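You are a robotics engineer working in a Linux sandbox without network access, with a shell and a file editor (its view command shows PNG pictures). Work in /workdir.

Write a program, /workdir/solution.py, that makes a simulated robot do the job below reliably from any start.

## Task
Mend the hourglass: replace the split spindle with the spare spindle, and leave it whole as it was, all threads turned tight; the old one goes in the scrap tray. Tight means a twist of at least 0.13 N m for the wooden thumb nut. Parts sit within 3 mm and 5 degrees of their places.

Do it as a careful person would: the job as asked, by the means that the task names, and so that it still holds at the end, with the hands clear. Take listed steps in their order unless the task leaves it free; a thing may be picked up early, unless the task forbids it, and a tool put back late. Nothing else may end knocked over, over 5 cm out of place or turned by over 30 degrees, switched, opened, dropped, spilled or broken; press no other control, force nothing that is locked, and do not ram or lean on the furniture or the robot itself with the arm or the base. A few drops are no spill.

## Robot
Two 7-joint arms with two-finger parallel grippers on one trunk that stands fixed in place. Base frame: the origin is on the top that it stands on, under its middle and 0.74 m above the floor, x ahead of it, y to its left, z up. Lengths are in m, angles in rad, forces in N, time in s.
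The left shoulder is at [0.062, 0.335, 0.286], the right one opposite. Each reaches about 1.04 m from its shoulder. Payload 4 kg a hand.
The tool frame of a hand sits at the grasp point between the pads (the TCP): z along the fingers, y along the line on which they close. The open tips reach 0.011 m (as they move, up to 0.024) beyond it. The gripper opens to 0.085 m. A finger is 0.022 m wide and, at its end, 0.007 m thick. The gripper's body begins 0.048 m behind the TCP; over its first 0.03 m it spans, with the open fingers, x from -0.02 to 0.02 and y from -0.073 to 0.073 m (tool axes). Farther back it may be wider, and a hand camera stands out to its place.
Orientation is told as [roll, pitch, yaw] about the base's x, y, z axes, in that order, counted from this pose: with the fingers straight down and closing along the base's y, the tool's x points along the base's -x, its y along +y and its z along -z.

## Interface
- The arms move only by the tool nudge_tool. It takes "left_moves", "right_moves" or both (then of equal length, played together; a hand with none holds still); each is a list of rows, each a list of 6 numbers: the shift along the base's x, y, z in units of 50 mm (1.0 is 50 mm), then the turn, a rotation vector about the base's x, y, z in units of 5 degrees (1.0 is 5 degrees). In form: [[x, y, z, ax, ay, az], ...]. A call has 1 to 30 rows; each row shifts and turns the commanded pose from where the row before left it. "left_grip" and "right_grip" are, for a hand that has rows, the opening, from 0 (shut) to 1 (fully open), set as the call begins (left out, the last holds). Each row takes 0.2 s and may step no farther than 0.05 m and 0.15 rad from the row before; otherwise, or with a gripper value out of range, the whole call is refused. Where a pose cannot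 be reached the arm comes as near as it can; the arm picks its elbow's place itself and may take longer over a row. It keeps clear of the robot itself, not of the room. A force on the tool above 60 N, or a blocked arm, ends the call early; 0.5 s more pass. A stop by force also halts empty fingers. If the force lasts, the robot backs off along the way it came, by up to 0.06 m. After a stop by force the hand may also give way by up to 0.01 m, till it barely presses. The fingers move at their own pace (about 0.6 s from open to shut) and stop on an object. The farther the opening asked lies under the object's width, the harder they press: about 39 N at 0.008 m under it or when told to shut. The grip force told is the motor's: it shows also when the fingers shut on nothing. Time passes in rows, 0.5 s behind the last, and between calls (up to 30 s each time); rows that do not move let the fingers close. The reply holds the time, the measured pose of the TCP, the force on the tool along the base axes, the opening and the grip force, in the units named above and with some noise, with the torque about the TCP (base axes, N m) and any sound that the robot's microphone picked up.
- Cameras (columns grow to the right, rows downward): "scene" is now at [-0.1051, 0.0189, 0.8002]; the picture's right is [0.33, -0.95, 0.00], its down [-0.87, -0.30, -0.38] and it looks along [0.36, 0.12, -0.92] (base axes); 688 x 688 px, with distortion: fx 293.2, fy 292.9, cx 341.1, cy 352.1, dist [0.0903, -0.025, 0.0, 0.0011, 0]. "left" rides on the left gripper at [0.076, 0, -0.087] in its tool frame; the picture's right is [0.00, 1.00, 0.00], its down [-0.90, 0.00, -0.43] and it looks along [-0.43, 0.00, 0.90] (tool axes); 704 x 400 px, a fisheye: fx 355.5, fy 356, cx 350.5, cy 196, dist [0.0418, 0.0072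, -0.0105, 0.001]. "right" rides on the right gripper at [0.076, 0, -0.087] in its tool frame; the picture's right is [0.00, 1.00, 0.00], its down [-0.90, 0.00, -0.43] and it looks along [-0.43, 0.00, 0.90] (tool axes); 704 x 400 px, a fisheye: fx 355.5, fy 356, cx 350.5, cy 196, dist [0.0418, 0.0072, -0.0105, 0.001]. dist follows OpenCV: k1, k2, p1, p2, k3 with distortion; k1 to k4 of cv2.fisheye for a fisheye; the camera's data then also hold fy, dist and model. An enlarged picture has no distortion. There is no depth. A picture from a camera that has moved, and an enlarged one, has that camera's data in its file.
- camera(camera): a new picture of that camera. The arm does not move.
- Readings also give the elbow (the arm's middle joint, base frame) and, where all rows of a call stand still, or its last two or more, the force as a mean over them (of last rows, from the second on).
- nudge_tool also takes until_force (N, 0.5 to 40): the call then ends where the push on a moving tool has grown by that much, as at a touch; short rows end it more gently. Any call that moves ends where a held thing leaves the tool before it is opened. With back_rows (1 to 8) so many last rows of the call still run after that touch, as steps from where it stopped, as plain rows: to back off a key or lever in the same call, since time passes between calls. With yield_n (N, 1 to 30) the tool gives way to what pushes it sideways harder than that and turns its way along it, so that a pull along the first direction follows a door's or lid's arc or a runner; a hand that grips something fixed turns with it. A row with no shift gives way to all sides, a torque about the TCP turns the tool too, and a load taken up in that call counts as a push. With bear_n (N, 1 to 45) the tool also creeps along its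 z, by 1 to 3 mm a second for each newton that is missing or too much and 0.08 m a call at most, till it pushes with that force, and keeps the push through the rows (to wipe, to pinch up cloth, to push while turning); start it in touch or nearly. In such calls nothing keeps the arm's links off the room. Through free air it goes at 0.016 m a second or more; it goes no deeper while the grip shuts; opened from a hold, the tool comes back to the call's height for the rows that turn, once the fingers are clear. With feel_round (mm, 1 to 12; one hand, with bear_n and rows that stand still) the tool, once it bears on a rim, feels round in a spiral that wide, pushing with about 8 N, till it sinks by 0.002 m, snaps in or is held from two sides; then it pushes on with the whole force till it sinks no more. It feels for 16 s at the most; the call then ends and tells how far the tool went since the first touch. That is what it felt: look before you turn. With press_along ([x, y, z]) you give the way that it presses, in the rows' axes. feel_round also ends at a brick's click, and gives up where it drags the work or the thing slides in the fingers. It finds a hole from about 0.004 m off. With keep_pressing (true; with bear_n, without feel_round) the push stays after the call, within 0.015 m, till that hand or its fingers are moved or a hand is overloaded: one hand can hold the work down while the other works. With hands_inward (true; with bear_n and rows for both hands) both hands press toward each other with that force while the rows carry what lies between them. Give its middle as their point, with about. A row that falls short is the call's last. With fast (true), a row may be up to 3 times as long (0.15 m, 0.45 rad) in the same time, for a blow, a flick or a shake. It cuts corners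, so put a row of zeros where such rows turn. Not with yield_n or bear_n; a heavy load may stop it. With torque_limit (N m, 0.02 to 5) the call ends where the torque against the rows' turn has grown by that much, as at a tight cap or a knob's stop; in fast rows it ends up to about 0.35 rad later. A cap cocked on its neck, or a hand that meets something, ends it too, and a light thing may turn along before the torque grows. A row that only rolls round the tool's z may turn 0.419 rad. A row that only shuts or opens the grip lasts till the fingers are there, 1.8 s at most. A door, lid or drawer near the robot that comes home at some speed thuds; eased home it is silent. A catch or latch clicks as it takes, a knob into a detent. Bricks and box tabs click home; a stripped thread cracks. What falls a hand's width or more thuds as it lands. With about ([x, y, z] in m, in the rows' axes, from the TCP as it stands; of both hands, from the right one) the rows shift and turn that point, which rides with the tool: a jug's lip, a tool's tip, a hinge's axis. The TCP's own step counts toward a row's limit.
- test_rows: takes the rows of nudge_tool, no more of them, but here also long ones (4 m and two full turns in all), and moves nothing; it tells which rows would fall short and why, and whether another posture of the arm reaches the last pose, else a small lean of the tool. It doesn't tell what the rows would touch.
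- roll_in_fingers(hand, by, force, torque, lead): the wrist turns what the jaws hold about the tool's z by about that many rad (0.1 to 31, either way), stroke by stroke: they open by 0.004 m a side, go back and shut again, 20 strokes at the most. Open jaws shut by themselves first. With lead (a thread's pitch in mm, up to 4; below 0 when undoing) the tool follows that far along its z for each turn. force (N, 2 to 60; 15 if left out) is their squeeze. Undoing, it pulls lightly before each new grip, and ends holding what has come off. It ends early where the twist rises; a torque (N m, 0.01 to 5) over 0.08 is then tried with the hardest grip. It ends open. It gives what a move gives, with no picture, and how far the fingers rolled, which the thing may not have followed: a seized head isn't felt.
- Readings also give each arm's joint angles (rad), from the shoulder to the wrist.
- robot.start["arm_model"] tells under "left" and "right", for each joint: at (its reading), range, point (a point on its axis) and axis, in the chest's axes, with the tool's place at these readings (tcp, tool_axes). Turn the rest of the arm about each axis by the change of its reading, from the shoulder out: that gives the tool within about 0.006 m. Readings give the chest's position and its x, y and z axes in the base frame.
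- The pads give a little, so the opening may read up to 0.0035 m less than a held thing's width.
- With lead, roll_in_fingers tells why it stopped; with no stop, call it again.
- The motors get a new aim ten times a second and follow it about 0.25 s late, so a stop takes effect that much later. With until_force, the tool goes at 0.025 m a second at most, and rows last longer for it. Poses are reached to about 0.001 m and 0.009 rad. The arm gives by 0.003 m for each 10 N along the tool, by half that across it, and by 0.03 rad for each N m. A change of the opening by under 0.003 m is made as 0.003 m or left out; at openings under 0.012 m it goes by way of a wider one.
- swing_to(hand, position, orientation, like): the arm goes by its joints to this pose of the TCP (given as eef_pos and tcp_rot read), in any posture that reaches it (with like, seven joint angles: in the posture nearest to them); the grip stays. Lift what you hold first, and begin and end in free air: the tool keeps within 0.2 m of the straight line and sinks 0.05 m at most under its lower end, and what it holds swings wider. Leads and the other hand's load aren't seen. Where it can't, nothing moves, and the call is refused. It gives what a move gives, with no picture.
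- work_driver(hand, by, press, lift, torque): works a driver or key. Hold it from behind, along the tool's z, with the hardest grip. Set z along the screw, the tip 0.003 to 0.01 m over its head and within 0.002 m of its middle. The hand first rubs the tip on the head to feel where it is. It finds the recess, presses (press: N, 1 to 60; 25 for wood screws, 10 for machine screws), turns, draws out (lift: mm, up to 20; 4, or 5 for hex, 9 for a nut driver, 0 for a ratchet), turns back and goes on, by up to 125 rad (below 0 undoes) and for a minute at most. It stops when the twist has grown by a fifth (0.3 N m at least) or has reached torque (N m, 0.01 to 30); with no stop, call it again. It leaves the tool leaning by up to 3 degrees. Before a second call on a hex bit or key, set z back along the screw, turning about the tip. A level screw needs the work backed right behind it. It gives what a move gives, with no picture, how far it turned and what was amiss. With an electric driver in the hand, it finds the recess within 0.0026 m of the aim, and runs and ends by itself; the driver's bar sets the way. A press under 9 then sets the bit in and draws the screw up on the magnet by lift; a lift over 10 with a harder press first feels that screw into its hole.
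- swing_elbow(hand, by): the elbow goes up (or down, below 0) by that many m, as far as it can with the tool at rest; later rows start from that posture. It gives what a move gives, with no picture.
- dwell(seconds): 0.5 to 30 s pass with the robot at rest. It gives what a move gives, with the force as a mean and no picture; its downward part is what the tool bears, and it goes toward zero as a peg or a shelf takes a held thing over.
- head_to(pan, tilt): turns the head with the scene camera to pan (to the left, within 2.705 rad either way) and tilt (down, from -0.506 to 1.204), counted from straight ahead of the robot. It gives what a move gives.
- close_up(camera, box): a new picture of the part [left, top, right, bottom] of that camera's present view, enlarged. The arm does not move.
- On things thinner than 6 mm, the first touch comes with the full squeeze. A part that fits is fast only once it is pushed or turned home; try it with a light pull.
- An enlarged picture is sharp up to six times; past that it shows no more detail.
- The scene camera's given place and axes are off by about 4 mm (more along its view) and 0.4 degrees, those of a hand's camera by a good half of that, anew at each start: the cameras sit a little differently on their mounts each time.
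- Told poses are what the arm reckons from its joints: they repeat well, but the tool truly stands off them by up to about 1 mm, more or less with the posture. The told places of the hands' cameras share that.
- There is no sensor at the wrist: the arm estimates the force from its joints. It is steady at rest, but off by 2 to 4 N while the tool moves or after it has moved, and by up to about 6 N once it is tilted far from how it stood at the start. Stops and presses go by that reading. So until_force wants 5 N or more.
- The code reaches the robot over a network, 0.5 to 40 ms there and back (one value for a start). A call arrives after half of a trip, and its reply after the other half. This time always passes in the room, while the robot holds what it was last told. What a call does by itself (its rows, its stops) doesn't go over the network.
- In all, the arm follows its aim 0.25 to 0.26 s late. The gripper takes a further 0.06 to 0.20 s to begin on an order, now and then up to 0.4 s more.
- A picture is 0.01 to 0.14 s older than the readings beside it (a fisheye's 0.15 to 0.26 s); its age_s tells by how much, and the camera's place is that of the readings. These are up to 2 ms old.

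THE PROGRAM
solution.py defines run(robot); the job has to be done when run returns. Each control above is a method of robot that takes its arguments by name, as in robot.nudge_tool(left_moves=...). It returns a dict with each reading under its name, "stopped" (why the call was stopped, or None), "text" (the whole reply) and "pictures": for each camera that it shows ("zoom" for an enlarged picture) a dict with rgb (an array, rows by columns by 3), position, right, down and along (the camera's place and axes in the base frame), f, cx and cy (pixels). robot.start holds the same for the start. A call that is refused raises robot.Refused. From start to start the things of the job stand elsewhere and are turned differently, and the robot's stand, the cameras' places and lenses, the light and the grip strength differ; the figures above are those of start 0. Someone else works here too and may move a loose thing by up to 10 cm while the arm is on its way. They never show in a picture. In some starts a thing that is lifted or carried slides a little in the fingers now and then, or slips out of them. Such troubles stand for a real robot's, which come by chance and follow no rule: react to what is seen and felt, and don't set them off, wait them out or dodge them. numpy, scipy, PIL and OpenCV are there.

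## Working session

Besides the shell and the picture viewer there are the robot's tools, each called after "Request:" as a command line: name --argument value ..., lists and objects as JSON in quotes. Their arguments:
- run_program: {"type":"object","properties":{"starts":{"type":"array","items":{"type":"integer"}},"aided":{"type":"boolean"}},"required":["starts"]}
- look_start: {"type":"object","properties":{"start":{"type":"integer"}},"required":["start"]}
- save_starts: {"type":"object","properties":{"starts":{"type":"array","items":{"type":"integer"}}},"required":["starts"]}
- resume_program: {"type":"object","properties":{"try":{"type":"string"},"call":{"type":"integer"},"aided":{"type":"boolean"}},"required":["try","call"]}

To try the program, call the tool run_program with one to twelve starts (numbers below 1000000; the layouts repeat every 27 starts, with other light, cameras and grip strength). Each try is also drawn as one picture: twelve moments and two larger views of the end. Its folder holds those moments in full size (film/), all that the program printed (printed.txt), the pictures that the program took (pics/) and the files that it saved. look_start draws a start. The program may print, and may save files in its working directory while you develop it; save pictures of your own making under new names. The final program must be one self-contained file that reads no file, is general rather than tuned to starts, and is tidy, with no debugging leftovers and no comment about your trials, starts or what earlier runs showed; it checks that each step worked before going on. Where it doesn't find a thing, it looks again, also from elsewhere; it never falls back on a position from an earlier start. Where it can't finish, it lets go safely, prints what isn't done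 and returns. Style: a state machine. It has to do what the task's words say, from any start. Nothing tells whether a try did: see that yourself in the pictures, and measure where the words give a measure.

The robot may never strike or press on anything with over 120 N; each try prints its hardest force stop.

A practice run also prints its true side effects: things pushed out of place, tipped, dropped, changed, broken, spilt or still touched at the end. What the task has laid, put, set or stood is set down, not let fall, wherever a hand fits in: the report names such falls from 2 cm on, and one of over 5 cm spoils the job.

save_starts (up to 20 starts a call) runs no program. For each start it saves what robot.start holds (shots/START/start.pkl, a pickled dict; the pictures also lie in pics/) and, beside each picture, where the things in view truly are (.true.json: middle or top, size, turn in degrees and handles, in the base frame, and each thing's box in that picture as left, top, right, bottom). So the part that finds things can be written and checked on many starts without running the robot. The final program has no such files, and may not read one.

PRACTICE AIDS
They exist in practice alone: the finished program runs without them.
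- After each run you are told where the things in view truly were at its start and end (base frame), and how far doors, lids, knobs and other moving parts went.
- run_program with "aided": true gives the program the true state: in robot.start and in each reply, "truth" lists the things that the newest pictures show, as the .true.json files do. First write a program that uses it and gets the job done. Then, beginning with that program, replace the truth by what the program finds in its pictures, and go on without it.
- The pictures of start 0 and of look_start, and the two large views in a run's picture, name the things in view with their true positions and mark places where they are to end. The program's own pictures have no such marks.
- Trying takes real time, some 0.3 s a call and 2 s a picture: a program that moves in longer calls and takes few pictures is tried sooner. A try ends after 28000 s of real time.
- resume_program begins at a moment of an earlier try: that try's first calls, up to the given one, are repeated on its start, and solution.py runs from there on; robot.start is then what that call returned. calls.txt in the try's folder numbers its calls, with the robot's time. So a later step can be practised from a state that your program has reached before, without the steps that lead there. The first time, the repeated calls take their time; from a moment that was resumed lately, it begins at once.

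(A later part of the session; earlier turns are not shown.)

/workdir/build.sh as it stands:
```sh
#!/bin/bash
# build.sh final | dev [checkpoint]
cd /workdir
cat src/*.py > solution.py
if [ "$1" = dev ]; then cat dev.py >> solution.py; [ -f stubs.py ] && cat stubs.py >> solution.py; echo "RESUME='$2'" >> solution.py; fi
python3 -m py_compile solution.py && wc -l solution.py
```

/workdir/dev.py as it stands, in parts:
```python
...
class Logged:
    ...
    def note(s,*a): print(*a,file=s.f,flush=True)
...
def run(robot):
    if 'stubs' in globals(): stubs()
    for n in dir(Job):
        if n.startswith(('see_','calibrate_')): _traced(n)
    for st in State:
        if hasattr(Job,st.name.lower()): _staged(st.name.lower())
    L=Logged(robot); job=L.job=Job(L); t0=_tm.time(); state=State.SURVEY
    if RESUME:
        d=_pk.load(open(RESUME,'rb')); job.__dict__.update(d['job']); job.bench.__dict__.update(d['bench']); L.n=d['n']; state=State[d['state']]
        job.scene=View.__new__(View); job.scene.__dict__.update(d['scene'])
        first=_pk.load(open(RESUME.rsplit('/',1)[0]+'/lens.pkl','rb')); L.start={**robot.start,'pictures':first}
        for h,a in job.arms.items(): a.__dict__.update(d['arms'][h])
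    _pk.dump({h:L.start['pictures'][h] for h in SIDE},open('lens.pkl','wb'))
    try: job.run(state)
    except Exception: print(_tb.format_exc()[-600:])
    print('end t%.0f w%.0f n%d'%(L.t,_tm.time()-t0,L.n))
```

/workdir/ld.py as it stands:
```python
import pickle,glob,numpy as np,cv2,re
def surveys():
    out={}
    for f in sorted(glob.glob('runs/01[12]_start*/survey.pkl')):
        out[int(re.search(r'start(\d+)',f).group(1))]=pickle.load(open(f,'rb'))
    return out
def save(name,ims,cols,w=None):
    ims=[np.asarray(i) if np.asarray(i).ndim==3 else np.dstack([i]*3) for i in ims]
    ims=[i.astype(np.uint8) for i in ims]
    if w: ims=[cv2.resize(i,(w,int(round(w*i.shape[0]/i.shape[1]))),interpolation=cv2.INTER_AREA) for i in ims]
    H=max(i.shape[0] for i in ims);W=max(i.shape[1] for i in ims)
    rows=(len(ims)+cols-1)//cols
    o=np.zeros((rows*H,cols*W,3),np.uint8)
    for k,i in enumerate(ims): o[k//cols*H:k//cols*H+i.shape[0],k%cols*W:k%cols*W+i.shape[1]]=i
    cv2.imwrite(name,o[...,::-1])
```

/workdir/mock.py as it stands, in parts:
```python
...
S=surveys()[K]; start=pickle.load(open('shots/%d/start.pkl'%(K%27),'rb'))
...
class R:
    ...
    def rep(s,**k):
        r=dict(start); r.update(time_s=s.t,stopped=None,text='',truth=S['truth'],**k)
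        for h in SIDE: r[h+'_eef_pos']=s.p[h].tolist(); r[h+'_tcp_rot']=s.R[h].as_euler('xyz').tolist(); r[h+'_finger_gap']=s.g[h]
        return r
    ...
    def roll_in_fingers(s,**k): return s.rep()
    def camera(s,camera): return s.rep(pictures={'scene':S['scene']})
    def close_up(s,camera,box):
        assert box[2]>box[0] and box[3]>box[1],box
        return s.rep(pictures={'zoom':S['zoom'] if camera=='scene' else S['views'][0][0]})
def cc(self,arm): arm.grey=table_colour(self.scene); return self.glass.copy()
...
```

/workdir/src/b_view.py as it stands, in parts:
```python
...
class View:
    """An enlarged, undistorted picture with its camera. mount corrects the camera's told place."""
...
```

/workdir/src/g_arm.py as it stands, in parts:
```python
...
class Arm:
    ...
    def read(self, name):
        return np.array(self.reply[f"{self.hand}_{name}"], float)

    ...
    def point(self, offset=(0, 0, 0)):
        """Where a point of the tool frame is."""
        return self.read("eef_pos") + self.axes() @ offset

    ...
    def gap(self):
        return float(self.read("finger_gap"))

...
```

Request:
run_program --starts '[0,3,9,11,13,14,15,16,20,21,23,26]' --aided true

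```text
start 0: the program ran to its end; ended at 15 s after 10 calls; force stops 0; side effects: none; picture: runs/013_start0/film.png
truly, at the start (base frame, m): hourglass base middle [0.222, 0.016, 0.086], turned 58.0 degrees; sand glass middle [0.222, 0.016, 0.087], turned 58.0 degrees; cherry spindle middle [0.224, 0.063, 0.087], turned 58.0 degrees; cherry spindle middle [0.18, -0.006, 0.087], turned 58.0 degrees; spare spindle middle [0.102, -0.14, 0.068], turned 90.0 degrees; hourglass top middle [0.222, 0.016, 0.162], turned 58.0 degrees; wooden thumb nut middle [0.224, 0.063, 0.173], turned 58.0 degrees; wooden thumb nut middle [0.18, -0.006, 0.173], turned 58.0 degrees; wooden thumb nut middle [0.262, -0.009, 0.173], turned 58.0 degrees; split spindle middle [0.262, -0.009, 0.087], turned 58.0 degrees; scrap tray top [0.092, 0.21, 0.004], turned 180.0 degrees
truly, at the end (base frame, m): hourglass base middle [0.222, 0.016, 0.086], turned 58.0 degrees; sand glass middle [0.222, 0.016, 0.087], turned 58.0 degrees; cherry spindle middle [0.224, 0.063, 0.087], turned 58.0 degrees; cherry spindle middle [0.18, -0.006, 0.087], turned 58.0 degrees; spare spindle middle [0.102, -0.14, 0.068], turned 90.0 degrees; hourglass top middle [0.222, 0.016, 0.162], turned 58.0 degrees; wooden thumb nut middle [0.224, 0.063, 0.173], turned 58.0 degrees; wooden thumb nut middle [0.18, -0.006, 0.173], turned 58.0 degrees; wooden thumb nut middle [0.262, -0.009, 0.173], turned 58.0 degrees; split spindle middle [0.262, -0.009, 0.087], turned 58.0 degrees; scrap tray top [0.092, 0.21, 0.004], turned 180.0 degrees; scrap tray middle [0.092, 0.21, 0.015], turned 180.0 degrees
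^^^^^^^^^^^^^^^^^^^^^^^^^^^^^
  File "solution.py", line 787, in look
    self.reply = self.robot.close_up(camera=self.hand, box=[int(v) for v in (*(pixel - reach), *(pixel + reach))])
                 ~~~~~~~~~~~~~~~~~~~^^^^^^^^^^^^^^^^^^^^^^^^^^^^^^^^^^^^^^^^^^^^^^^^^^^^^^^^^^^^^^^^^^^^^^^^^^^^^^
  File "solution.py", line 1223, in call
    **({} if a is None else dict(mount=a.mount.copy(),grey=a.grey,place=np.array(r[a.hand+'_eef_pos']),rot=r[a.hand+'_tcp_rot']))))
                                                                                 ~^^^^^^^^^^^^^^^^^^^
KeyError: 'left_eef_pos'

end t15 w12 n10

start 3: the program ran to its end; ended at 17 s after 10 calls; force stops 0; side effects: none; picture: runs/013_start3/film.png
truly, at the start (base frame, m): hourglass base middle [0.177, -0.008, 0.086], turned -122.0 degrees; sand glass middle [0.177, -0.008, 0.087], turned -122.0 degrees; cherry spindle middle [0.175, -0.055, 0.087], turned -122.0 degrees; cherry spindle middle [0.218, 0.014, 0.087], turned -122.0 degrees; spare spindle middle [0.098, 0.14, 0.068], turned -90.0 degrees; hourglass top middle [0.177, -0.008, 0.162], turned -122.0 degrees; wooden thumb nut middle [0.175, -0.055, 0.173], turned -122.0 degrees; wooden thumb nut middle [0.218, 0.014, 0.173], turned -122.0 degrees; wooden thumb nut middle [0.137, 0.017, 0.173], turned -122.0 degrees; split spindle middle [0.137, 0.017, 0.087], turned -122.0 degrees; scrap tray top [0.108, -0.21, 0.004], turned 0.0 degrees; hourglass leaflet middle [0.397, -0.102, 0.133], turned -84.0 degrees
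truly, at the end (base frame, m): hourglass base middle [0.177, -0.008, 0.086], turned -122.0 degrees; sand glass middle [0.177, -0.008, 0.087], turned -122.0 degrees; cherry spindle middle [0.175, -0.055, 0.087], turned -122.0 degrees; cherry spindle middle [0.218, 0.014, 0.087], turned -122.0 degrees; spare spindle middle [0.098, 0.14, 0.068], turned -90.0 degrees; hourglass top middle [0.177, -0.008, 0.162], turned -122.0 degrees; wooden thumb nut middle [0.175, -0.055, 0.173], turned -122.0 degrees; wooden thumb nut middle [0.218, 0.014, 0.173], turned -122.0 degrees; wooden thumb nut middle [0.137, 0.017, 0.173], turned -122.0 degrees; split spindle middle [0.137, 0.017, 0.087], turned -122.0 degrees; scrap tray top [0.108, -0.21, 0.004], turned 0.0 degrees; hourglass leaflet middle [0.397, -0.102, 0.133], turned -84.0 degrees; scrap tray middle [0.108, -0.21, 0.015], turned 0.0 degrees
^^^^^^^^^^^^^^^^^^^^^^^^^^^^^
  File "solution.py", line 787, in look
    self.reply = self.robot.close_up(camera=self.hand, box=[int(v) for v in (*(pixel - reach), *(pixel + reach))])
                 ~~~~~~~~~~~~~~~~~~~^^^^^^^^^^^^^^^^^^^^^^^^^^^^^^^^^^^^^^^^^^^^^^^^^^^^^^^^^^^^^^^^^^^^^^^^^^^^^^
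  File "solution.py", line 1223, in call
    **({} if a is None else dict(mount=a.mount.copy(),grey=a.grey,place=np.array(r[a.hand+'_eef_pos']),rot=r[a.hand+'_tcp_rot']))))
                                                                                 ~^^^^^^^^^^^^^^^^^^^
KeyError: 'left_eef_pos'

end t17 w12 n10

start 9: the program ran to its end; ended at 17 s after 10 calls; force stops 0; side effects: none; picture: runs/013_start9/film.png
truly, at the start (base frame, m): hourglass base middle [0.188, -0.051, 0.086], turned -114.0 degrees; sand glass middle [0.188, -0.051, 0.087], turned -114.0 degrees; cherry spindle middle [0.193, -0.097, 0.087], turned -114.0 degrees; cherry spindle middle [0.226, -0.023, 0.087], turned -114.0 degrees; spare spindle middle [0.098, 0.14, 0.068], turned -90.0 degrees; hourglass top middle [0.188, -0.051, 0.162], turned -114.0 degrees; wooden thumb nut middle [0.193, -0.097, 0.173], turned -114.0 degrees; wooden thumb nut middle [0.226, -0.023, 0.173], turned -114.0 degrees; wooden thumb nut middle [0.145, -0.031, 0.173], turned -114.0 degrees; split spindle middle [0.145, -0.031, 0.087], turned -114.0 degrees; scrap tray top [0.108, -0.21, 0.004], turned 0.0 degrees; hourglass leaflet middle [0.453, -0.156, 0.133], turned -99.0 degrees
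truly, at the end (base frame, m): hourglass base middle [0.188, -0.051, 0.086], turned -114.0 degrees; sand glass middle [0.188, -0.051, 0.087], turned -114.0 degrees; cherry spindle middle [0.193, -0.097, 0.087], turned -114.0 degrees; cherry spindle middle [0.226, -0.023, 0.087], turned -114.0 degrees; spare spindle middle [0.098, 0.14, 0.068], turned -90.0 degrees; hourglass top middle [0.188, -0.051, 0.162], turned -114.0 degrees; wooden thumb nut middle [0.193, -0.097, 0.173], turned -114.0 degrees; wooden thumb nut middle [0.226, -0.023, 0.173], turned -114.0 degrees; wooden thumb nut middle [0.145, -0.031, 0.173], turned -114.0 degrees; split spindle middle [0.145, -0.031, 0.087], turned -114.0 degrees; scrap tray top [0.108, -0.21, 0.004], turned 0.0 degrees; scrap tray middle [0.108, -0.21, 0.015], turned 0.0 degrees; hourglass leaflet middle [0.453, -0.156, 0.133], turned -99.0 degrees
^^^^^^^^^^^^^^^^^^^^^^^^^^^^^
  File "solution.py", line 787, in look
    self.reply = self.robot.close_up(camera=self.hand, box=[int(v) for v in (*(pixel - reach), *(pixel + reach))])
                 ~~~~~~~~~~~~~~~~~~~^^^^^^^^^^^^^^^^^^^^^^^^^^^^^^^^^^^^^^^^^^^^^^^^^^^^^^^^^^^^^^^^^^^^^^^^^^^^^^
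  File "solution.py", line 1223, in call
    **({} if a is None else dict(mount=a.mount.copy(),grey=a.grey,place=np.array(r[a.hand+'_eef_pos']),rot=r[a.hand+'_tcp_rot']))))
                                                                                 ~^^^^^^^^^^^^^^^^^^^
KeyError: 'left_eef_pos'

end t17 w13 n10

start 11: the program ran to its end; ended at 26 s after 10 calls; force stops 0; side effects: none; picture: runs/013_start11/film.png
truly, at the start (base frame, m): hourglass base middle [0.185, 0.046, 0.086], turned 99.0 degrees; sand glass middle [0.185, 0.046, 0.087], turned 99.0 degrees; cherry spindle middle [0.155, 0.082, 0.087], turned 99.0 degrees; cherry spindle middle [0.168, 0.002, 0.087], turned 99.0 degrees; spare spindle middle [0.102, -0.14, 0.068], turned 90.0 degrees; hourglass top middle [0.185, 0.046, 0.162], turned 99.0 degrees; wooden thumb nut middle [0.155, 0.082, 0.173], turned 99.0 degrees; wooden thumb nut middle [0.168, 0.002, 0.173], turned 99.0 degrees; wooden thumb nut middle [0.231, 0.054, 0.173], turned 99.0 degrees; split spindle middle [0.231, 0.054, 0.087], turned 99.0 degrees; scrap tray top [0.092, 0.21, 0.004], turned 180.0 degrees
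truly, at the end (base frame, m): hourglass base middle [0.185, 0.046, 0.086], turned 99.0 degrees; sand glass middle [0.185, 0.046, 0.087], turned 99.0 degrees; cherry spindle middle [0.155, 0.082, 0.087], turned 99.0 degrees; cherry spindle middle [0.168, 0.002, 0.087], turned 99.0 degrees; spare spindle middle [0.102, -0.14, 0.068], turned 90.0 degrees; hourglass top middle [0.185, 0.046, 0.162], turned 99.0 degrees; wooden thumb nut middle [0.155, 0.082, 0.173], turned 99.0 degrees; wooden thumb nut middle [0.168, 0.002, 0.173], turned 99.0 degrees; wooden thumb nut middle [0.231, 0.054, 0.173], turned 99.0 degrees; split spindle middle [0.231, 0.054, 0.087], turned 99.0 degrees; scrap tray top [0.092, 0.21, 0.004], turned 180.0 degrees; scrap tray middle [0.092, 0.21, 0.015], turned 180.0 degrees
^^^^^^^^^^^^^^^^^^^^^^^^^^^^^
  File "solution.py", line 787, in look
    self.reply = self.robot.close_up(camera=self.hand, box=[int(v) for v in (*(pixel - reach), *(pixel + reach))])
                 ~~~~~~~~~~~~~~~~~~~^^^^^^^^^^^^^^^^^^^^^^^^^^^^^^^^^^^^^^^^^^^^^^^^^^^^^^^^^^^^^^^^^^^^^^^^^^^^^^
  File "solution.py", line 1223, in call
    **({} if a is None else dict(mount=a.mount.copy(),grey=a.grey,place=np.array(r[a.hand+'_eef_pos']),rot=r[a.hand+'_tcp_rot']))))
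                                                                                 ~^^^^^^^^^^^^^^^^^^^
KeyError: 'left_eef_pos'

end t26 w17 n10

start 13: the program ran to its end; ended at 19 s after 10 calls; force stops 0; side effects: none; picture: runs/013_start13/film.png
truly, at the start (base frame, m): hourglass base middle [0.23, 0.014, 0.086], turned 123.0 degrees; sand glass middle [0.23, 0.014, 0.087], turned 123.0 degrees; cherry spindle middle [0.188, 0.035, 0.087], turned 123.0 degrees; cherry spindle middle [0.232, -0.033, 0.087], turned 123.0 degrees; spare spindle middle [0.202, -0.14, 0.068], turned 90.0 degrees; hourglass top middle [0.23, 0.014, 0.162], turned 123.0 degrees; wooden thumb nut middle [0.188, 0.035, 0.173], turned 123.0 degrees; wooden thumb nut middle [0.232, -0.033, 0.173], turned 123.0 degrees; wooden thumb nut middle [0.269, 0.039, 0.173], turned 123.0 degrees; split spindle middle [0.269, 0.039, 0.087], turned 123.0 degrees; scrap tray top [0.192, 0.21, 0.004], turned 180.0 degrees; scrap tray middle [0.192, 0.21, 0.015], turned 180.0 degrees
truly, at the end (base frame, m): hourglass base middle [0.23, 0.014, 0.086], turned 123.0 degrees; sand glass middle [0.23, 0.014, 0.087], turned 123.0 degrees; cherry spindle middle [0.188, 0.035, 0.087], turned 123.0 degrees; cherry spindle middle [0.232, -0.033, 0.087], turned 123.0 degrees; spare spindle middle [0.202, -0.14, 0.068], turned 90.0 degrees; hourglass top middle [0.23, 0.014, 0.162], turned 123.0 degrees; wooden thumb nut middle [0.188, 0.035, 0.173], turned 123.0 degrees; wooden thumb nut middle [0.232, -0.033, 0.173], turned 123.0 degrees; wooden thumb nut middle [0.269, 0.039, 0.173], turned 123.0 degrees; split spindle middle [0.269, 0.039, 0.087], turned 123.0 degrees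; scrap tray top [0.192, 0.21, 0.004], turned 180.0 degrees; scrap tray middle [0.192, 0.21, 0.015], turned 180.0 degrees; pale segment middle [0.307, -0.41, 0.011], turned 172.0 degrees; red segment middle [0.307, -0.48, 0.011], turned 175.0 degrees; pale segment middle [0.237, -0.41, 0.011], turned 173.0 degrees
^^^^^^^^^^^^^^^^^^^^^^^^^^^^^
  File "solution.py", line 787, in look
    self.reply = self.robot.close_up(camera=self.hand, box=[int(v) for v in (*(pixel - reach), *(pixel + reach))])
                 ~~~~~~~~~~~~~~~~~~~^^^^^^^^^^^^^^^^^^^^^^^^^^^^^^^^^^^^^^^^^^^^^^^^^^^^^^^^^^^^^^^^^^^^^^^^^^^^^^
  File "solution.py", line 1223, in call
    **({} if a is None else dict(mount=a.mount.copy(),grey=a.grey,place=np.array(r[a.hand+'_eef_pos']),rot=r[a.hand+'_tcp_rot']))))
                                                                                 ~^^^^^^^^^^^^^^^^^^^
KeyError: 'left_eef_pos'

end t19 w13 n10

start 14: the program ran to its end; ended at 18 s after 10 calls; force stops 0; side effects: none; picture: runs/013_start14/film.png
truly, at the start (base frame, m): hourglass base middle [0.15, -0.022, 0.086], turned -126.0 degrees; sand glass middle [0.15, -0.022, 0.087], turned -126.0 degrees; cherry spindle middle [0.144, -0.069, 0.087], turned -126.0 degrees; cherry spindle middle [0.193, -0.003, 0.087], turned -126.0 degrees; spare spindle middle [0.098, 0.14, 0.068], turned -90.0 degrees; hourglass top middle [0.15, -0.022, 0.162], turned -126.0 degrees; wooden thumb nut middle [0.144, -0.069, 0.173], turned -126.0 degrees; wooden thumb nut middle [0.193, -0.003, 0.173], turned -126.0 degrees; wooden thumb nut middle [0.112, 0.006, 0.173], turned -126.0 degrees; split spindle middle [0.112, 0.006, 0.087], turned -126.0 degrees; scrap tray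 top [0.108, -0.21, 0.004], turned 0.0 degrees; hourglass leaflet middle [0.411, -0.09, 0.133], turned -96.0 degrees; scrap tray middle [0.108, -0.21, 0.015], turned 0.0 degrees
truly, at the end (base frame, m): hourglass base middle [0.15, -0.022, 0.086], turned -126.0 degrees; sand glass middle [0.15, -0.022, 0.087], turned -126.0 degrees; cherry spindle middle [0.144, -0.069, 0.087], turned -126.0 degrees; cherry spindle middle [0.193, -0.003, 0.087], turned -126.0 degrees; spare spindle middle [0.098, 0.14, 0.068], turned -90.0 degrees; hourglass top middle [0.15, -0.022, 0.162], turned -126.0 degrees; wooden thumb nut middle [0.144, -0.069, 0.173], turned -126.0 degrees; wooden thumb nut middle [0.193, -0.003, 0.173], turned -126.0 degrees; wooden thumb nut middle [0.112, 0.006, 0.173], turned -126.0 degrees; split spindle middle [0.112, 0.006, 0.087], turned -126.0 degrees; scrap tray top [0.108, -0.21, 0.004], turned 0.0 degrees; hourglass leaflet middle [0.411, -0.09, 0.133], turned -96.0 degrees; scrap tray middle [0.108, -0.21, 0.015], turned 0.0 degrees
^^^^^^^^^^^^^^^^^^^^^^^^^^^^^
  File "solution.py", line 787, in look
    self.reply = self.robot.close_up(camera=self.hand, box=[int(v) for v in (*(pixel - reach), *(pixel + reach))])
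                 ~~~~~~~~~~~~~~~~~~~^^^^^^^^^^^^^^^^^^^^^^^^^^^^^^^^^^^^^^^^^^^^^^^^^^^^^^^^^^^^^^^^^^^^^^^^^^^^^^
  File "solution.py", line 1223, in call
    **({} if a is None else dict(mount=a.mount.copy(),grey=a.grey,place=np.array(r[a.hand+'_eef_pos']),rot=r[a.hand+'_tcp_rot']))))
                                                                                 ~^^^^^^^^^^^^^^^^^^^
KeyError: 'left_eef_pos'

end t18 w14 n10

start 15: the program ran to its end; ended at 15 s after 10 calls; force stops 0; side effects: none; picture: runs/013_start15/film.png
truly, at the start (base frame, m): hourglass base middle [0.18, -0.008, 0.086], turned -89.0 degrees; cherry spindle middle [0.204, -0.049, 0.087], turned -89.0 degrees; cherry spindle middle [0.203, 0.033, 0.087], turned -89.0 degrees; spare spindle middle [0.048, 0.19, 0.068], turned -90.0 degrees; hourglass top middle [0.18, -0.008, 0.162], turned -89.0 degrees; wooden thumb nut middle [0.204, -0.049, 0.173], turned -89.0 degrees; wooden thumb nut middle [0.203, 0.033, 0.173], turned -89.0 degrees; wooden thumb nut middle [0.133, -0.009, 0.173], turned -89.0 degrees; split spindle middle [0.133, -0.009, 0.087], turned -89.0 degrees; scrap tray top [0.058, -0.16, 0.004], turned 0.0 degrees; hourglass leaflet middle [0.395, -0.18, 0.133], turned -94.0 degrees
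truly, at the end (base frame, m): hourglass base middle [0.18, -0.008, 0.086], turned -89.0 degrees; sand glass middle [0.18, -0.008, 0.087], turned -89.0 degrees; cherry spindle middle [0.204, -0.049, 0.087], turned -89.0 degrees; cherry spindle middle [0.203, 0.033, 0.087], turned -89.0 degrees; spare spindle middle [0.048, 0.19, 0.068], turned -90.0 degrees; hourglass top middle [0.18, -0.008, 0.162], turned -89.0 degrees; wooden thumb nut middle [0.204, -0.049, 0.173], turned -89.0 degrees; wooden thumb nut middle [0.203, 0.033, 0.173], turned -89.0 degrees; wooden thumb nut middle [0.133, -0.009, 0.173], turned -89.0 degrees; split spindle middle [0.133, -0.009, 0.087], turned -89.0 degrees; scrap tray top [0.058, -0.16, 0.004], turned 0.0 degrees; hourglass leaflet middle [0.395, -0.18, 0.133], turned -94.0 degrees; scrap tray middle [0.058, -0.16, 0.015], turned 0.0 degrees
^^^^^^^^^^^^^^^^^^^^^^^^^^^^^
  File "solution.py", line 787, in look
    self.reply = self.robot.close_up(camera=self.hand, box=[int(v) for v in (*(pixel - reach), *(pixel + reach))])
                 ~~~~~~~~~~~~~~~~~~~^^^^^^^^^^^^^^^^^^^^^^^^^^^^^^^^^^^^^^^^^^^^^^^^^^^^^^^^^^^^^^^^^^^^^^^^^^^^^^
  File "solution.py", line 1223, in call
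    **({} if a is None else dict(mount=a.mount.copy(),grey=a.grey,place=np.array(r[a.hand+'_eef_pos']),rot=r[a.hand+'_tcp_rot']))))
                                                                                 ~^^^^^^^^^^^^^^^^^^^
KeyError: 'left_eef_pos'

end t15 w12 n10

start 16: the program ran to its end; ended at 16 s after 10 calls; force stops 0; side effects: none; picture: runs/013_start16/film.png
truly, at the start (base frame, m): hourglass base middle [0.197, -0.016, 0.086], turned 65.0 degrees; sand glass middle [0.197, -0.016, 0.087], turned 65.0 degrees; cherry spindle middle [0.193, 0.031, 0.087], turned 65.0 degrees; cherry spindle middle [0.158, -0.043, 0.087], turned 65.0 degrees; spare spindle middle [0.102, -0.14, 0.068], turned 90.0 degrees; hourglass top middle [0.197, -0.016, 0.162], turned 65.0 degrees; wooden thumb nut middle [0.193, 0.031, 0.173], turned 65.0 degrees; wooden thumb nut middle [0.158, -0.043, 0.173], turned 65.0 degrees; wooden thumb nut middle [0.24, -0.036, 0.173], turned 65.0 degrees; split spindle middle [0.24, -0.036, 0.087], turned 65.0 degrees; scrap tray top [0.092, 0.21, 0.004], turned 180.0 degrees
truly, at the end (base frame, m): hourglass base middle [0.197, -0.016, 0.086], turned 65.0 degrees; sand glass middle [0.197, -0.016, 0.087], turned 65.0 degrees; cherry spindle middle [0.193, 0.031, 0.087], turned 65.0 degrees; cherry spindle middle [0.158, -0.043, 0.087], turned 65.0 degrees; spare spindle middle [0.102, -0.14, 0.068], turned 90.0 degrees; hourglass top middle [0.197, -0.016, 0.162], turned 65.0 degrees; wooden thumb nut middle [0.193, 0.031, 0.173], turned 65.0 degrees; wooden thumb nut middle [0.158, -0.043, 0.173], turned 65.0 degrees; wooden thumb nut middle [0.24, -0.036, 0.173], turned 65.0 degrees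; split spindle middle [0.24, -0.036, 0.087], turned 65.0 degrees; scrap tray top [0.092, 0.21, 0.004], turned 180.0 degrees; scrap tray middle [0.092, 0.21, 0.015], turned 180.0 degrees
^^^^^^^^^^^^^^^^^^^^^^^^^^^^^
  File "solution.py", line 787, in look
    self.reply = self.robot.close_up(camera=self.hand, box=[int(v) for v in (*(pixel - reach), *(pixel + reach))])
                 ~~~~~~~~~~~~~~~~~~~^^^^^^^^^^^^^^^^^^^^^^^^^^^^^^^^^^^^^^^^^^^^^^^^^^^^^^^^^^^^^^^^^^^^^^^^^^^^^^
  File "solution.py", line 1223, in call
    **({} if a is None else dict(mount=a.mount.copy(),grey=a.grey,place=np.array(r[a.hand+'_eef_pos']),rot=r[a.hand+'_tcp_rot']))))
                                                                                 ~^^^^^^^^^^^^^^^^^^^
KeyError: 'left_eef_pos'

end t16 w13 n10

start 20: the program ran to its end; ended at 26 s after 10 calls; force stops 0; side effects: none; picture: runs/013_start20/film.png
truly, at the start (base frame, m): hourglass base middle [0.163, 0.134, 0.086], turned -83.0 degrees; sand glass middle [0.163, 0.134, 0.087], turned -83.0 degrees; cherry spindle middle [0.192, 0.096, 0.087], turned -83.0 degrees; cherry spindle middle [0.181, 0.177, 0.087], turned -83.0 degrees; spare spindle middle [0.048, 0.19, 0.068], turned -90.0 degrees; hourglass top middle [0.163, 0.134, 0.162], turned -83.0 degrees; wooden thumb nut middle [0.192, 0.096, 0.173], turned -83.0 degrees; wooden thumb nut middle [0.181, 0.177, 0.173], turned -83.0 degrees; wooden thumb nut middle [0.117, 0.128, 0.173], turned -83.0 degrees; split spindle middle [0.117, 0.128, 0.087], turned -83.0 degrees; scrap tray top [0.058, -0.16, 0.004], turned 0.0 degrees; hourglass leaflet middle [0.411, -0.112, 0.133], turned -85.0 degrees; bowl foot middle [0.153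, 0.525, 0.02], turned -90.0 degrees
truly, at the end (base frame, m): hourglass base middle [0.163, 0.134, 0.086], turned -83.0 degrees; sand glass middle [0.163, 0.134, 0.087], turned -83.0 degrees; cherry spindle middle [0.192, 0.096, 0.087], turned -83.0 degrees; cherry spindle middle [0.181, 0.177, 0.087], turned -83.0 degrees; spare spindle middle [0.048, 0.19, 0.068], turned -90.0 degrees; hourglass top middle [0.163, 0.134, 0.162], turned -83.0 degrees; wooden thumb nut middle [0.192, 0.096, 0.173], turned -83.0 degrees; wooden thumb nut middle [0.181, 0.177, 0.173], turned -83.0 degrees; wooden thumb nut middle [0.117, 0.128, 0.173], turned -83.0 degrees; split spindle middle [0.117, 0.128, 0.087], turned -83.0 degrees; scrap tray top [0.058, -0.16, 0.004], turned 0.0 degrees; hourglass leaflet middle [0.411, -0.112, 0.133], turned -85.0 degrees; scrap tray middle [0.058, -0.16, 0.015], turned 0.0 degrees; pale segment middle [0.013, 0.46, 0.011], turned -7.0 degrees
^^^^^^^^^^^^^^^^^^^^^^^^^^^^^
  File "solution.py", line 787, in look
    self.reply = self.robot.close_up(camera=self.hand, box=[int(v) for v in (*(pixel - reach), *(pixel + reach))])
                 ~~~~~~~~~~~~~~~~~~~^^^^^^^^^^^^^^^^^^^^^^^^^^^^^^^^^^^^^^^^^^^^^^^^^^^^^^^^^^^^^^^^^^^^^^^^^^^^^^
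  File "solution.py", line 1223, in call
    **({} if a is None else dict(mount=a.mount.copy(),grey=a.grey,place=np.array(r[a.hand+'_eef_pos']),rot=r[a.hand+'_tcp_rot']))))
                                                                                 ~^^^^^^^^^^^^^^^^^^^
KeyError: 'left_eef_pos'

end t26 w18 n10

start 21: the program ran to its end; ended at 19 s after 10 calls; force stops 0; side effects: none; picture: runs/013_start21/film.png
truly, at the start (base frame, m): hourglass base middle [0.163, 0.043, 0.086], turned -34.0 degrees; sand glass middle [0.163, 0.043, 0.087], turned -34.0 degrees; cherry spindle middle [0.21, 0.039, 0.087], turned -34.0 degrees; cherry spindle middle [0.142, 0.085, 0.087], turned -34.0 degrees; spare spindle middle [0.048, 0.19, 0.068], turned -90.0 degrees; hourglass top middle [0.163, 0.043, 0.162], turned -34.0 degrees; wooden thumb nut middle [0.21, 0.039, 0.173], turned -34.0 degrees; wooden thumb nut middle [0.142, 0.085, 0.173], turned -34.0 degrees; wooden thumb nut middle [0.136, 0.004, 0.173], turned -34.0 degrees; split spindle middle [0.136, 0.004, 0.087], turned -34.0 degrees; scrap tray top [0.058, -0.16, 0.004], turned 0.0 degrees; hourglass leaflet middle [0.403, -0.125, 0.133], turned -85.0 degrees
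truly, at the end (base frame, m): hourglass base middle [0.163, 0.043, 0.086], turned -34.0 degrees; sand glass middle [0.163, 0.043, 0.087], turned -34.0 degrees; cherry spindle middle [0.21, 0.039, 0.087], turned -34.0 degrees; cherry spindle middle [0.142, 0.085, 0.087], turned -34.0 degrees; spare spindle middle [0.048, 0.19, 0.068], turned -90.0 degrees; hourglass top middle [0.163, 0.043, 0.162], turned -34.0 degrees; wooden thumb nut middle [0.21, 0.039, 0.173], turned -34.0 degrees; wooden thumb nut middle [0.142, 0.085, 0.173], turned -34.0 degrees; wooden thumb nut middle [0.136, 0.004, 0.173], turned -34.0 degrees; split spindle middle [0.136, 0.004, 0.087], turned -34.0 degrees; scrap tray top [0.058, -0.16, 0.004], turned 0.0 degrees; hourglass leaflet middle [0.403, -0.125, 0.133], turned -85.0 degrees; scrap tray middle [0.058, -0.16, 0.015], turned 0.0 degrees
^^^^^^^^^^^^^^^^^^^^^^^^^^^^^
  File "solution.py", line 787, in look
    self.reply = self.robot.close_up(camera=self.hand, box=[int(v) for v in (*(pixel - reach), *(pixel + reach))])
                 ~~~~~~~~~~~~~~~~~~~^^^^^^^^^^^^^^^^^^^^^^^^^^^^^^^^^^^^^^^^^^^^^^^^^^^^^^^^^^^^^^^^^^^^^^^^^^^^^^
  File "solution.py", line 1223, in call
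    **({} if a is None else dict(mount=a.mount.copy(),grey=a.grey,place=np.array(r[a.hand+'_eef_pos']),rot=r[a.hand+'_tcp_rot']))))
                                                                                 ~^^^^^^^^^^^^^^^^^^^
KeyError: 'left_eef_pos'

end t19 w15 n10

start 23: the program ran to its end; ended at 27 s after 10 calls; force stops 0; side effects: none; picture: runs/013_start23/film.png
truly, at the start (base frame, m): hourglass base middle [0.082, -0.147, 0.086], turned 67.0 degrees; sand glass middle [0.082, -0.147, 0.087], turned 67.0 degrees; cherry spindle middle [0.076, -0.1, 0.087], turned 67.0 degrees; cherry spindle middle [0.045, -0.175, 0.087], turned 67.0 degrees; spare spindle middle [0.152, -0.24, 0.068], turned 90.0 degrees; hourglass top middle [0.082, -0.147, 0.162], turned 67.0 degrees; wooden thumb nut middle [0.076, -0.1, 0.173], turned 67.0 degrees; wooden thumb nut middle [0.045, -0.175, 0.173], turned 67.0 degrees; wooden thumb nut middle [0.125, -0.165, 0.173], turned 67.0 degrees; split spindle middle [0.125, -0.165, 0.087], turned 67.0 degrees; scrap tray top [0.185, 0.033, 0.004], turned 153.0 degrees; pale segment middle [0.257, -0.51, 0.011], turned 172.0 degrees; red segment middle [0.257, -0.58, 0.011], turned 175.0 degrees
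truly, at the end (base frame, m): hourglass base middle [0.082, -0.147, 0.086], turned 67.0 degrees; sand glass middle [0.082, -0.147, 0.087], turned 67.0 degrees; cherry spindle middle [0.076, -0.1, 0.087], turned 67.0 degrees; cherry spindle middle [0.045, -0.175, 0.087], turned 67.0 degrees; spare spindle middle [0.152, -0.24, 0.068], turned 90.0 degrees; hourglass top middle [0.082, -0.147, 0.162], turned 67.0 degrees; wooden thumb nut middle [0.076, -0.1, 0.173], turned 67.0 degrees; wooden thumb nut middle [0.045, -0.175, 0.173], turned 67.0 degrees; wooden thumb nut middle [0.125, -0.165, 0.173], turned 67.0 degrees; split spindle middle [0.125, -0.165, 0.087], turned 67.0 degrees; scrap tray top [0.185, 0.033, 0.004], turned 153.0 degrees; scrap tray middle [0.185, 0.033, 0.015], turned 153.0 degrees; hourglass leaflet middle [-0.187, -0.04, 0.133], turned 97.0 degrees
^^^^^^^^^^^^^^^^^^^^^^^^^^^^^
  File "solution.py", line 787, in look
    self.reply = self.robot.close_up(camera=self.hand, box=[int(v) for v in (*(pixel - reach), *(pixel + reach))])
                 ~~~~~~~~~~~~~~~~~~~^^^^^^^^^^^^^^^^^^^^^^^^^^^^^^^^^^^^^^^^^^^^^^^^^^^^^^^^^^^^^^^^^^^^^^^^^^^^^^
  File "solution.py", line 1223, in call
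    **({} if a is None else dict(mount=a.mount.copy(),grey=a.grey,place=np.array(r[a.hand+'_eef_pos']),rot=r[a.hand+'_tcp_rot']))))
                                                                                 ~^^^^^^^^^^^^^^^^^^^
KeyError: 'left_eef_pos'

end t27 w17 n10

start 26: the program ran to its end; ended at 27 s after 10 calls; force stops 0; side effects: none; picture: runs/013_start26/film.png
truly, at the start (base frame, m): hourglass base middle [0.15, -0.106, 0.086], turned 101.0 degrees; sand glass middle [0.15, -0.106, 0.087], turned 101.0 degrees; cherry spindle middle [0.119, -0.07, 0.087], turned 101.0 degrees; cherry spindle middle [0.135, -0.15, 0.087], turned 101.0 degrees; spare spindle middle [0.052, -0.19, 0.068], turned 90.0 degrees; hourglass top middle [0.15, -0.106, 0.162], turned 101.0 degrees; wooden thumb nut middle [0.119, -0.07, 0.173], turned 101.0 degrees; wooden thumb nut middle [0.135, -0.15, 0.173], turned 101.0 degrees; wooden thumb nut middle [0.196, -0.097, 0.173], turned 101.0 degrees; split spindle middle [0.196, -0.097, 0.087], turned 101.0 degrees; scrap tray top [0.042, 0.16, 0.004], turned 180.0 degrees; pale segment middle [0.157, -0.46, 0.011], turned 172.0 degrees; red segment middle [0.157, -0.53, 0.011], turned 175.0 degrees
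truly, at the end (base frame, m): hourglass base middle [0.15, -0.106, 0.086], turned 101.0 degrees; sand glass middle [0.15, -0.106, 0.087], turned 101.0 degrees; cherry spindle middle [0.119, -0.07, 0.087], turned 101.0 degrees; cherry spindle middle [0.135, -0.15, 0.087], turned 101.0 degrees; spare spindle middle [0.052, -0.19, 0.068], turned 90.0 degrees; hourglass top middle [0.15, -0.106, 0.162], turned 101.0 degrees; wooden thumb nut middle [0.119, -0.07, 0.173], turned 101.0 degrees; wooden thumb nut middle [0.135, -0.15, 0.173], turned 101.0 degrees; wooden thumb nut middle [0.196, -0.097, 0.173], turned 101.0 degrees; split spindle middle [0.196, -0.097, 0.087], turned 101.0 degrees; scrap tray top [0.042, 0.16, 0.004], turned 180.0 degrees; scrap tray middle [0.042, 0.16, 0.015], turned 180.0 degrees; pale segment middle [0.157, -0.46, 0.011], turned 172.0 degrees
^^^^^^^^^^^^^^^^^^^^^^^^^^^^^
  File "solution.py", line 787, in look
    self.reply = self.robot.close_up(camera=self.hand, box=[int(v) for v in (*(pixel - reach), *(pixel + reach))])
                 ~~~~~~~~~~~~~~~~~~~^^^^^^^^^^^^^^^^^^^^^^^^^^^^^^^^^^^^^^^^^^^^^^^^^^^^^^^^^^^^^^^^^^^^^^^^^^^^^^
  File "solution.py", line 1223, in call
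    **({} if a is None else dict(mount=a.mount.copy(),grey=a.grey,place=np.array(r[a.hand+'_eef_pos']),rot=r[a.hand+'_tcp_rot']))))
                                                                                 ~^^^^^^^^^^^^^^^^^^^
KeyError: 'left_eef_pos'

end t27 w18 n10
```

```bash
cd /workdir; python3 - <<'E'
p='src/g_arm.py'; s=open(p).read()
s=s.replace("""        self.reply = self.robot.close_up(camera=self.hand, box=[int(v) for v in (*(pixel - reach), *(pixel + reach))])
        return View(self.reply["pictures"]["zoom"], self.mount)""","""        reply = self.robot.close_up(camera=self.hand, box=[int(v) for v in (*(pixel - reach), *(pixel + reach))])
        return View(reply["pictures"]["zoom"], self.mount)""")
open(p,'w').write(s)
p='dev.py'; s=open(p).read()
s=s.replace("place=np.array(r[a.hand+'_eef_pos']),rot=r[a.hand+'_tcp_rot']","place=a.point(),rot=a.read('tcp_rot'),gap=a.gap()")
s=s.replace("print(_tb.format_exc()[-600:])","L.note(_tb.format_exc()); print(_tb.format_exc()[-120:])")
open(p,'w').write(s)
p='mock.py'; s=open(p).read()
s=s.replace("return s.rep(pictures={'scene':S['scene']})","return dict(text='',pictures={'scene':S['scene']})").replace("return s.rep(pictures={'zoom':S['zoom'] if camera=='scene' else S['views'][0][0]})","return dict(text='',pictures={'zoom':S['zoom'] if camera=='scene' else S['views'][0][0]})")
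open(p,'w').write(s)
E
./build.sh dev; python3 mock.py 29 | tail -2; cat runs/013_start23/log.txt | cut -c1-330
```

```text
1312 solution.py
note: the spare does not go down to the base
end t1157 w15 n396
== survey 0
1 t1 nudge l n4 [373.4, -51.7, 449.9] r[-0.1, -0.1, 0.0] F[0.6, 0.0, -1.1] Tz-0.04 g85.1/0 J3 -0.5   | base1(82,-147,86 y67 t0) sand glass1(82,-147,87 y67 t0) cherry1(76,-100,87 y67 t0) cherry2(45,-175,87 y67 t0) spare1(152,-240,68 y90 t0) top1(82,-147,162 y67 t0) nut1(76,-100,173 y67 t0) nut2(45,-175,173 y67 t0) nut3(125,-165,1
2 t15 swing r n0 [330.2, -400.4, 450.1] r[0.1, 0.0, -91.1] F[2.1, -3.2, -1.6] Tz0.13 g85.1/0 J3 0.1   | 
3 t18 swing l n0 [330.1, 400.1, 449.9] r[-0.2, -0.1, 91.3] F[0.8, -1.0, 0.9] Tz0.06 g85.1/0 J3 0.1   | 
4 t19 head_   | 
5 t19 camer   | 
6 t19 close   | 
== calibrate 6
7 t25 swing l n0 [87.5, -148.1, 350.0] r[0.2, 0.0, -21.2] F[0.6, -2.2, 1.7] Tz0.05 g85.1/0 J3 -0.0   | scrap tray2(185,33,15 y153 t0)
8 t26 nudge l n4 [88.0, -148.0, 284.5] r[0.2, 0.0, -21.2] F[-0.2, -0.8, 0.5] Tz0.03 g85.1/0 J3 -0.0   | 
9 t27 nudge l n1 [88.0, -148.0, 284.8] r[0.2, 0.0, -21.1] F[-0.3, -0.8, 0.4] Tz0.03 g85.1/0 J3 -0.0   | 
10 t27 close   | 
```

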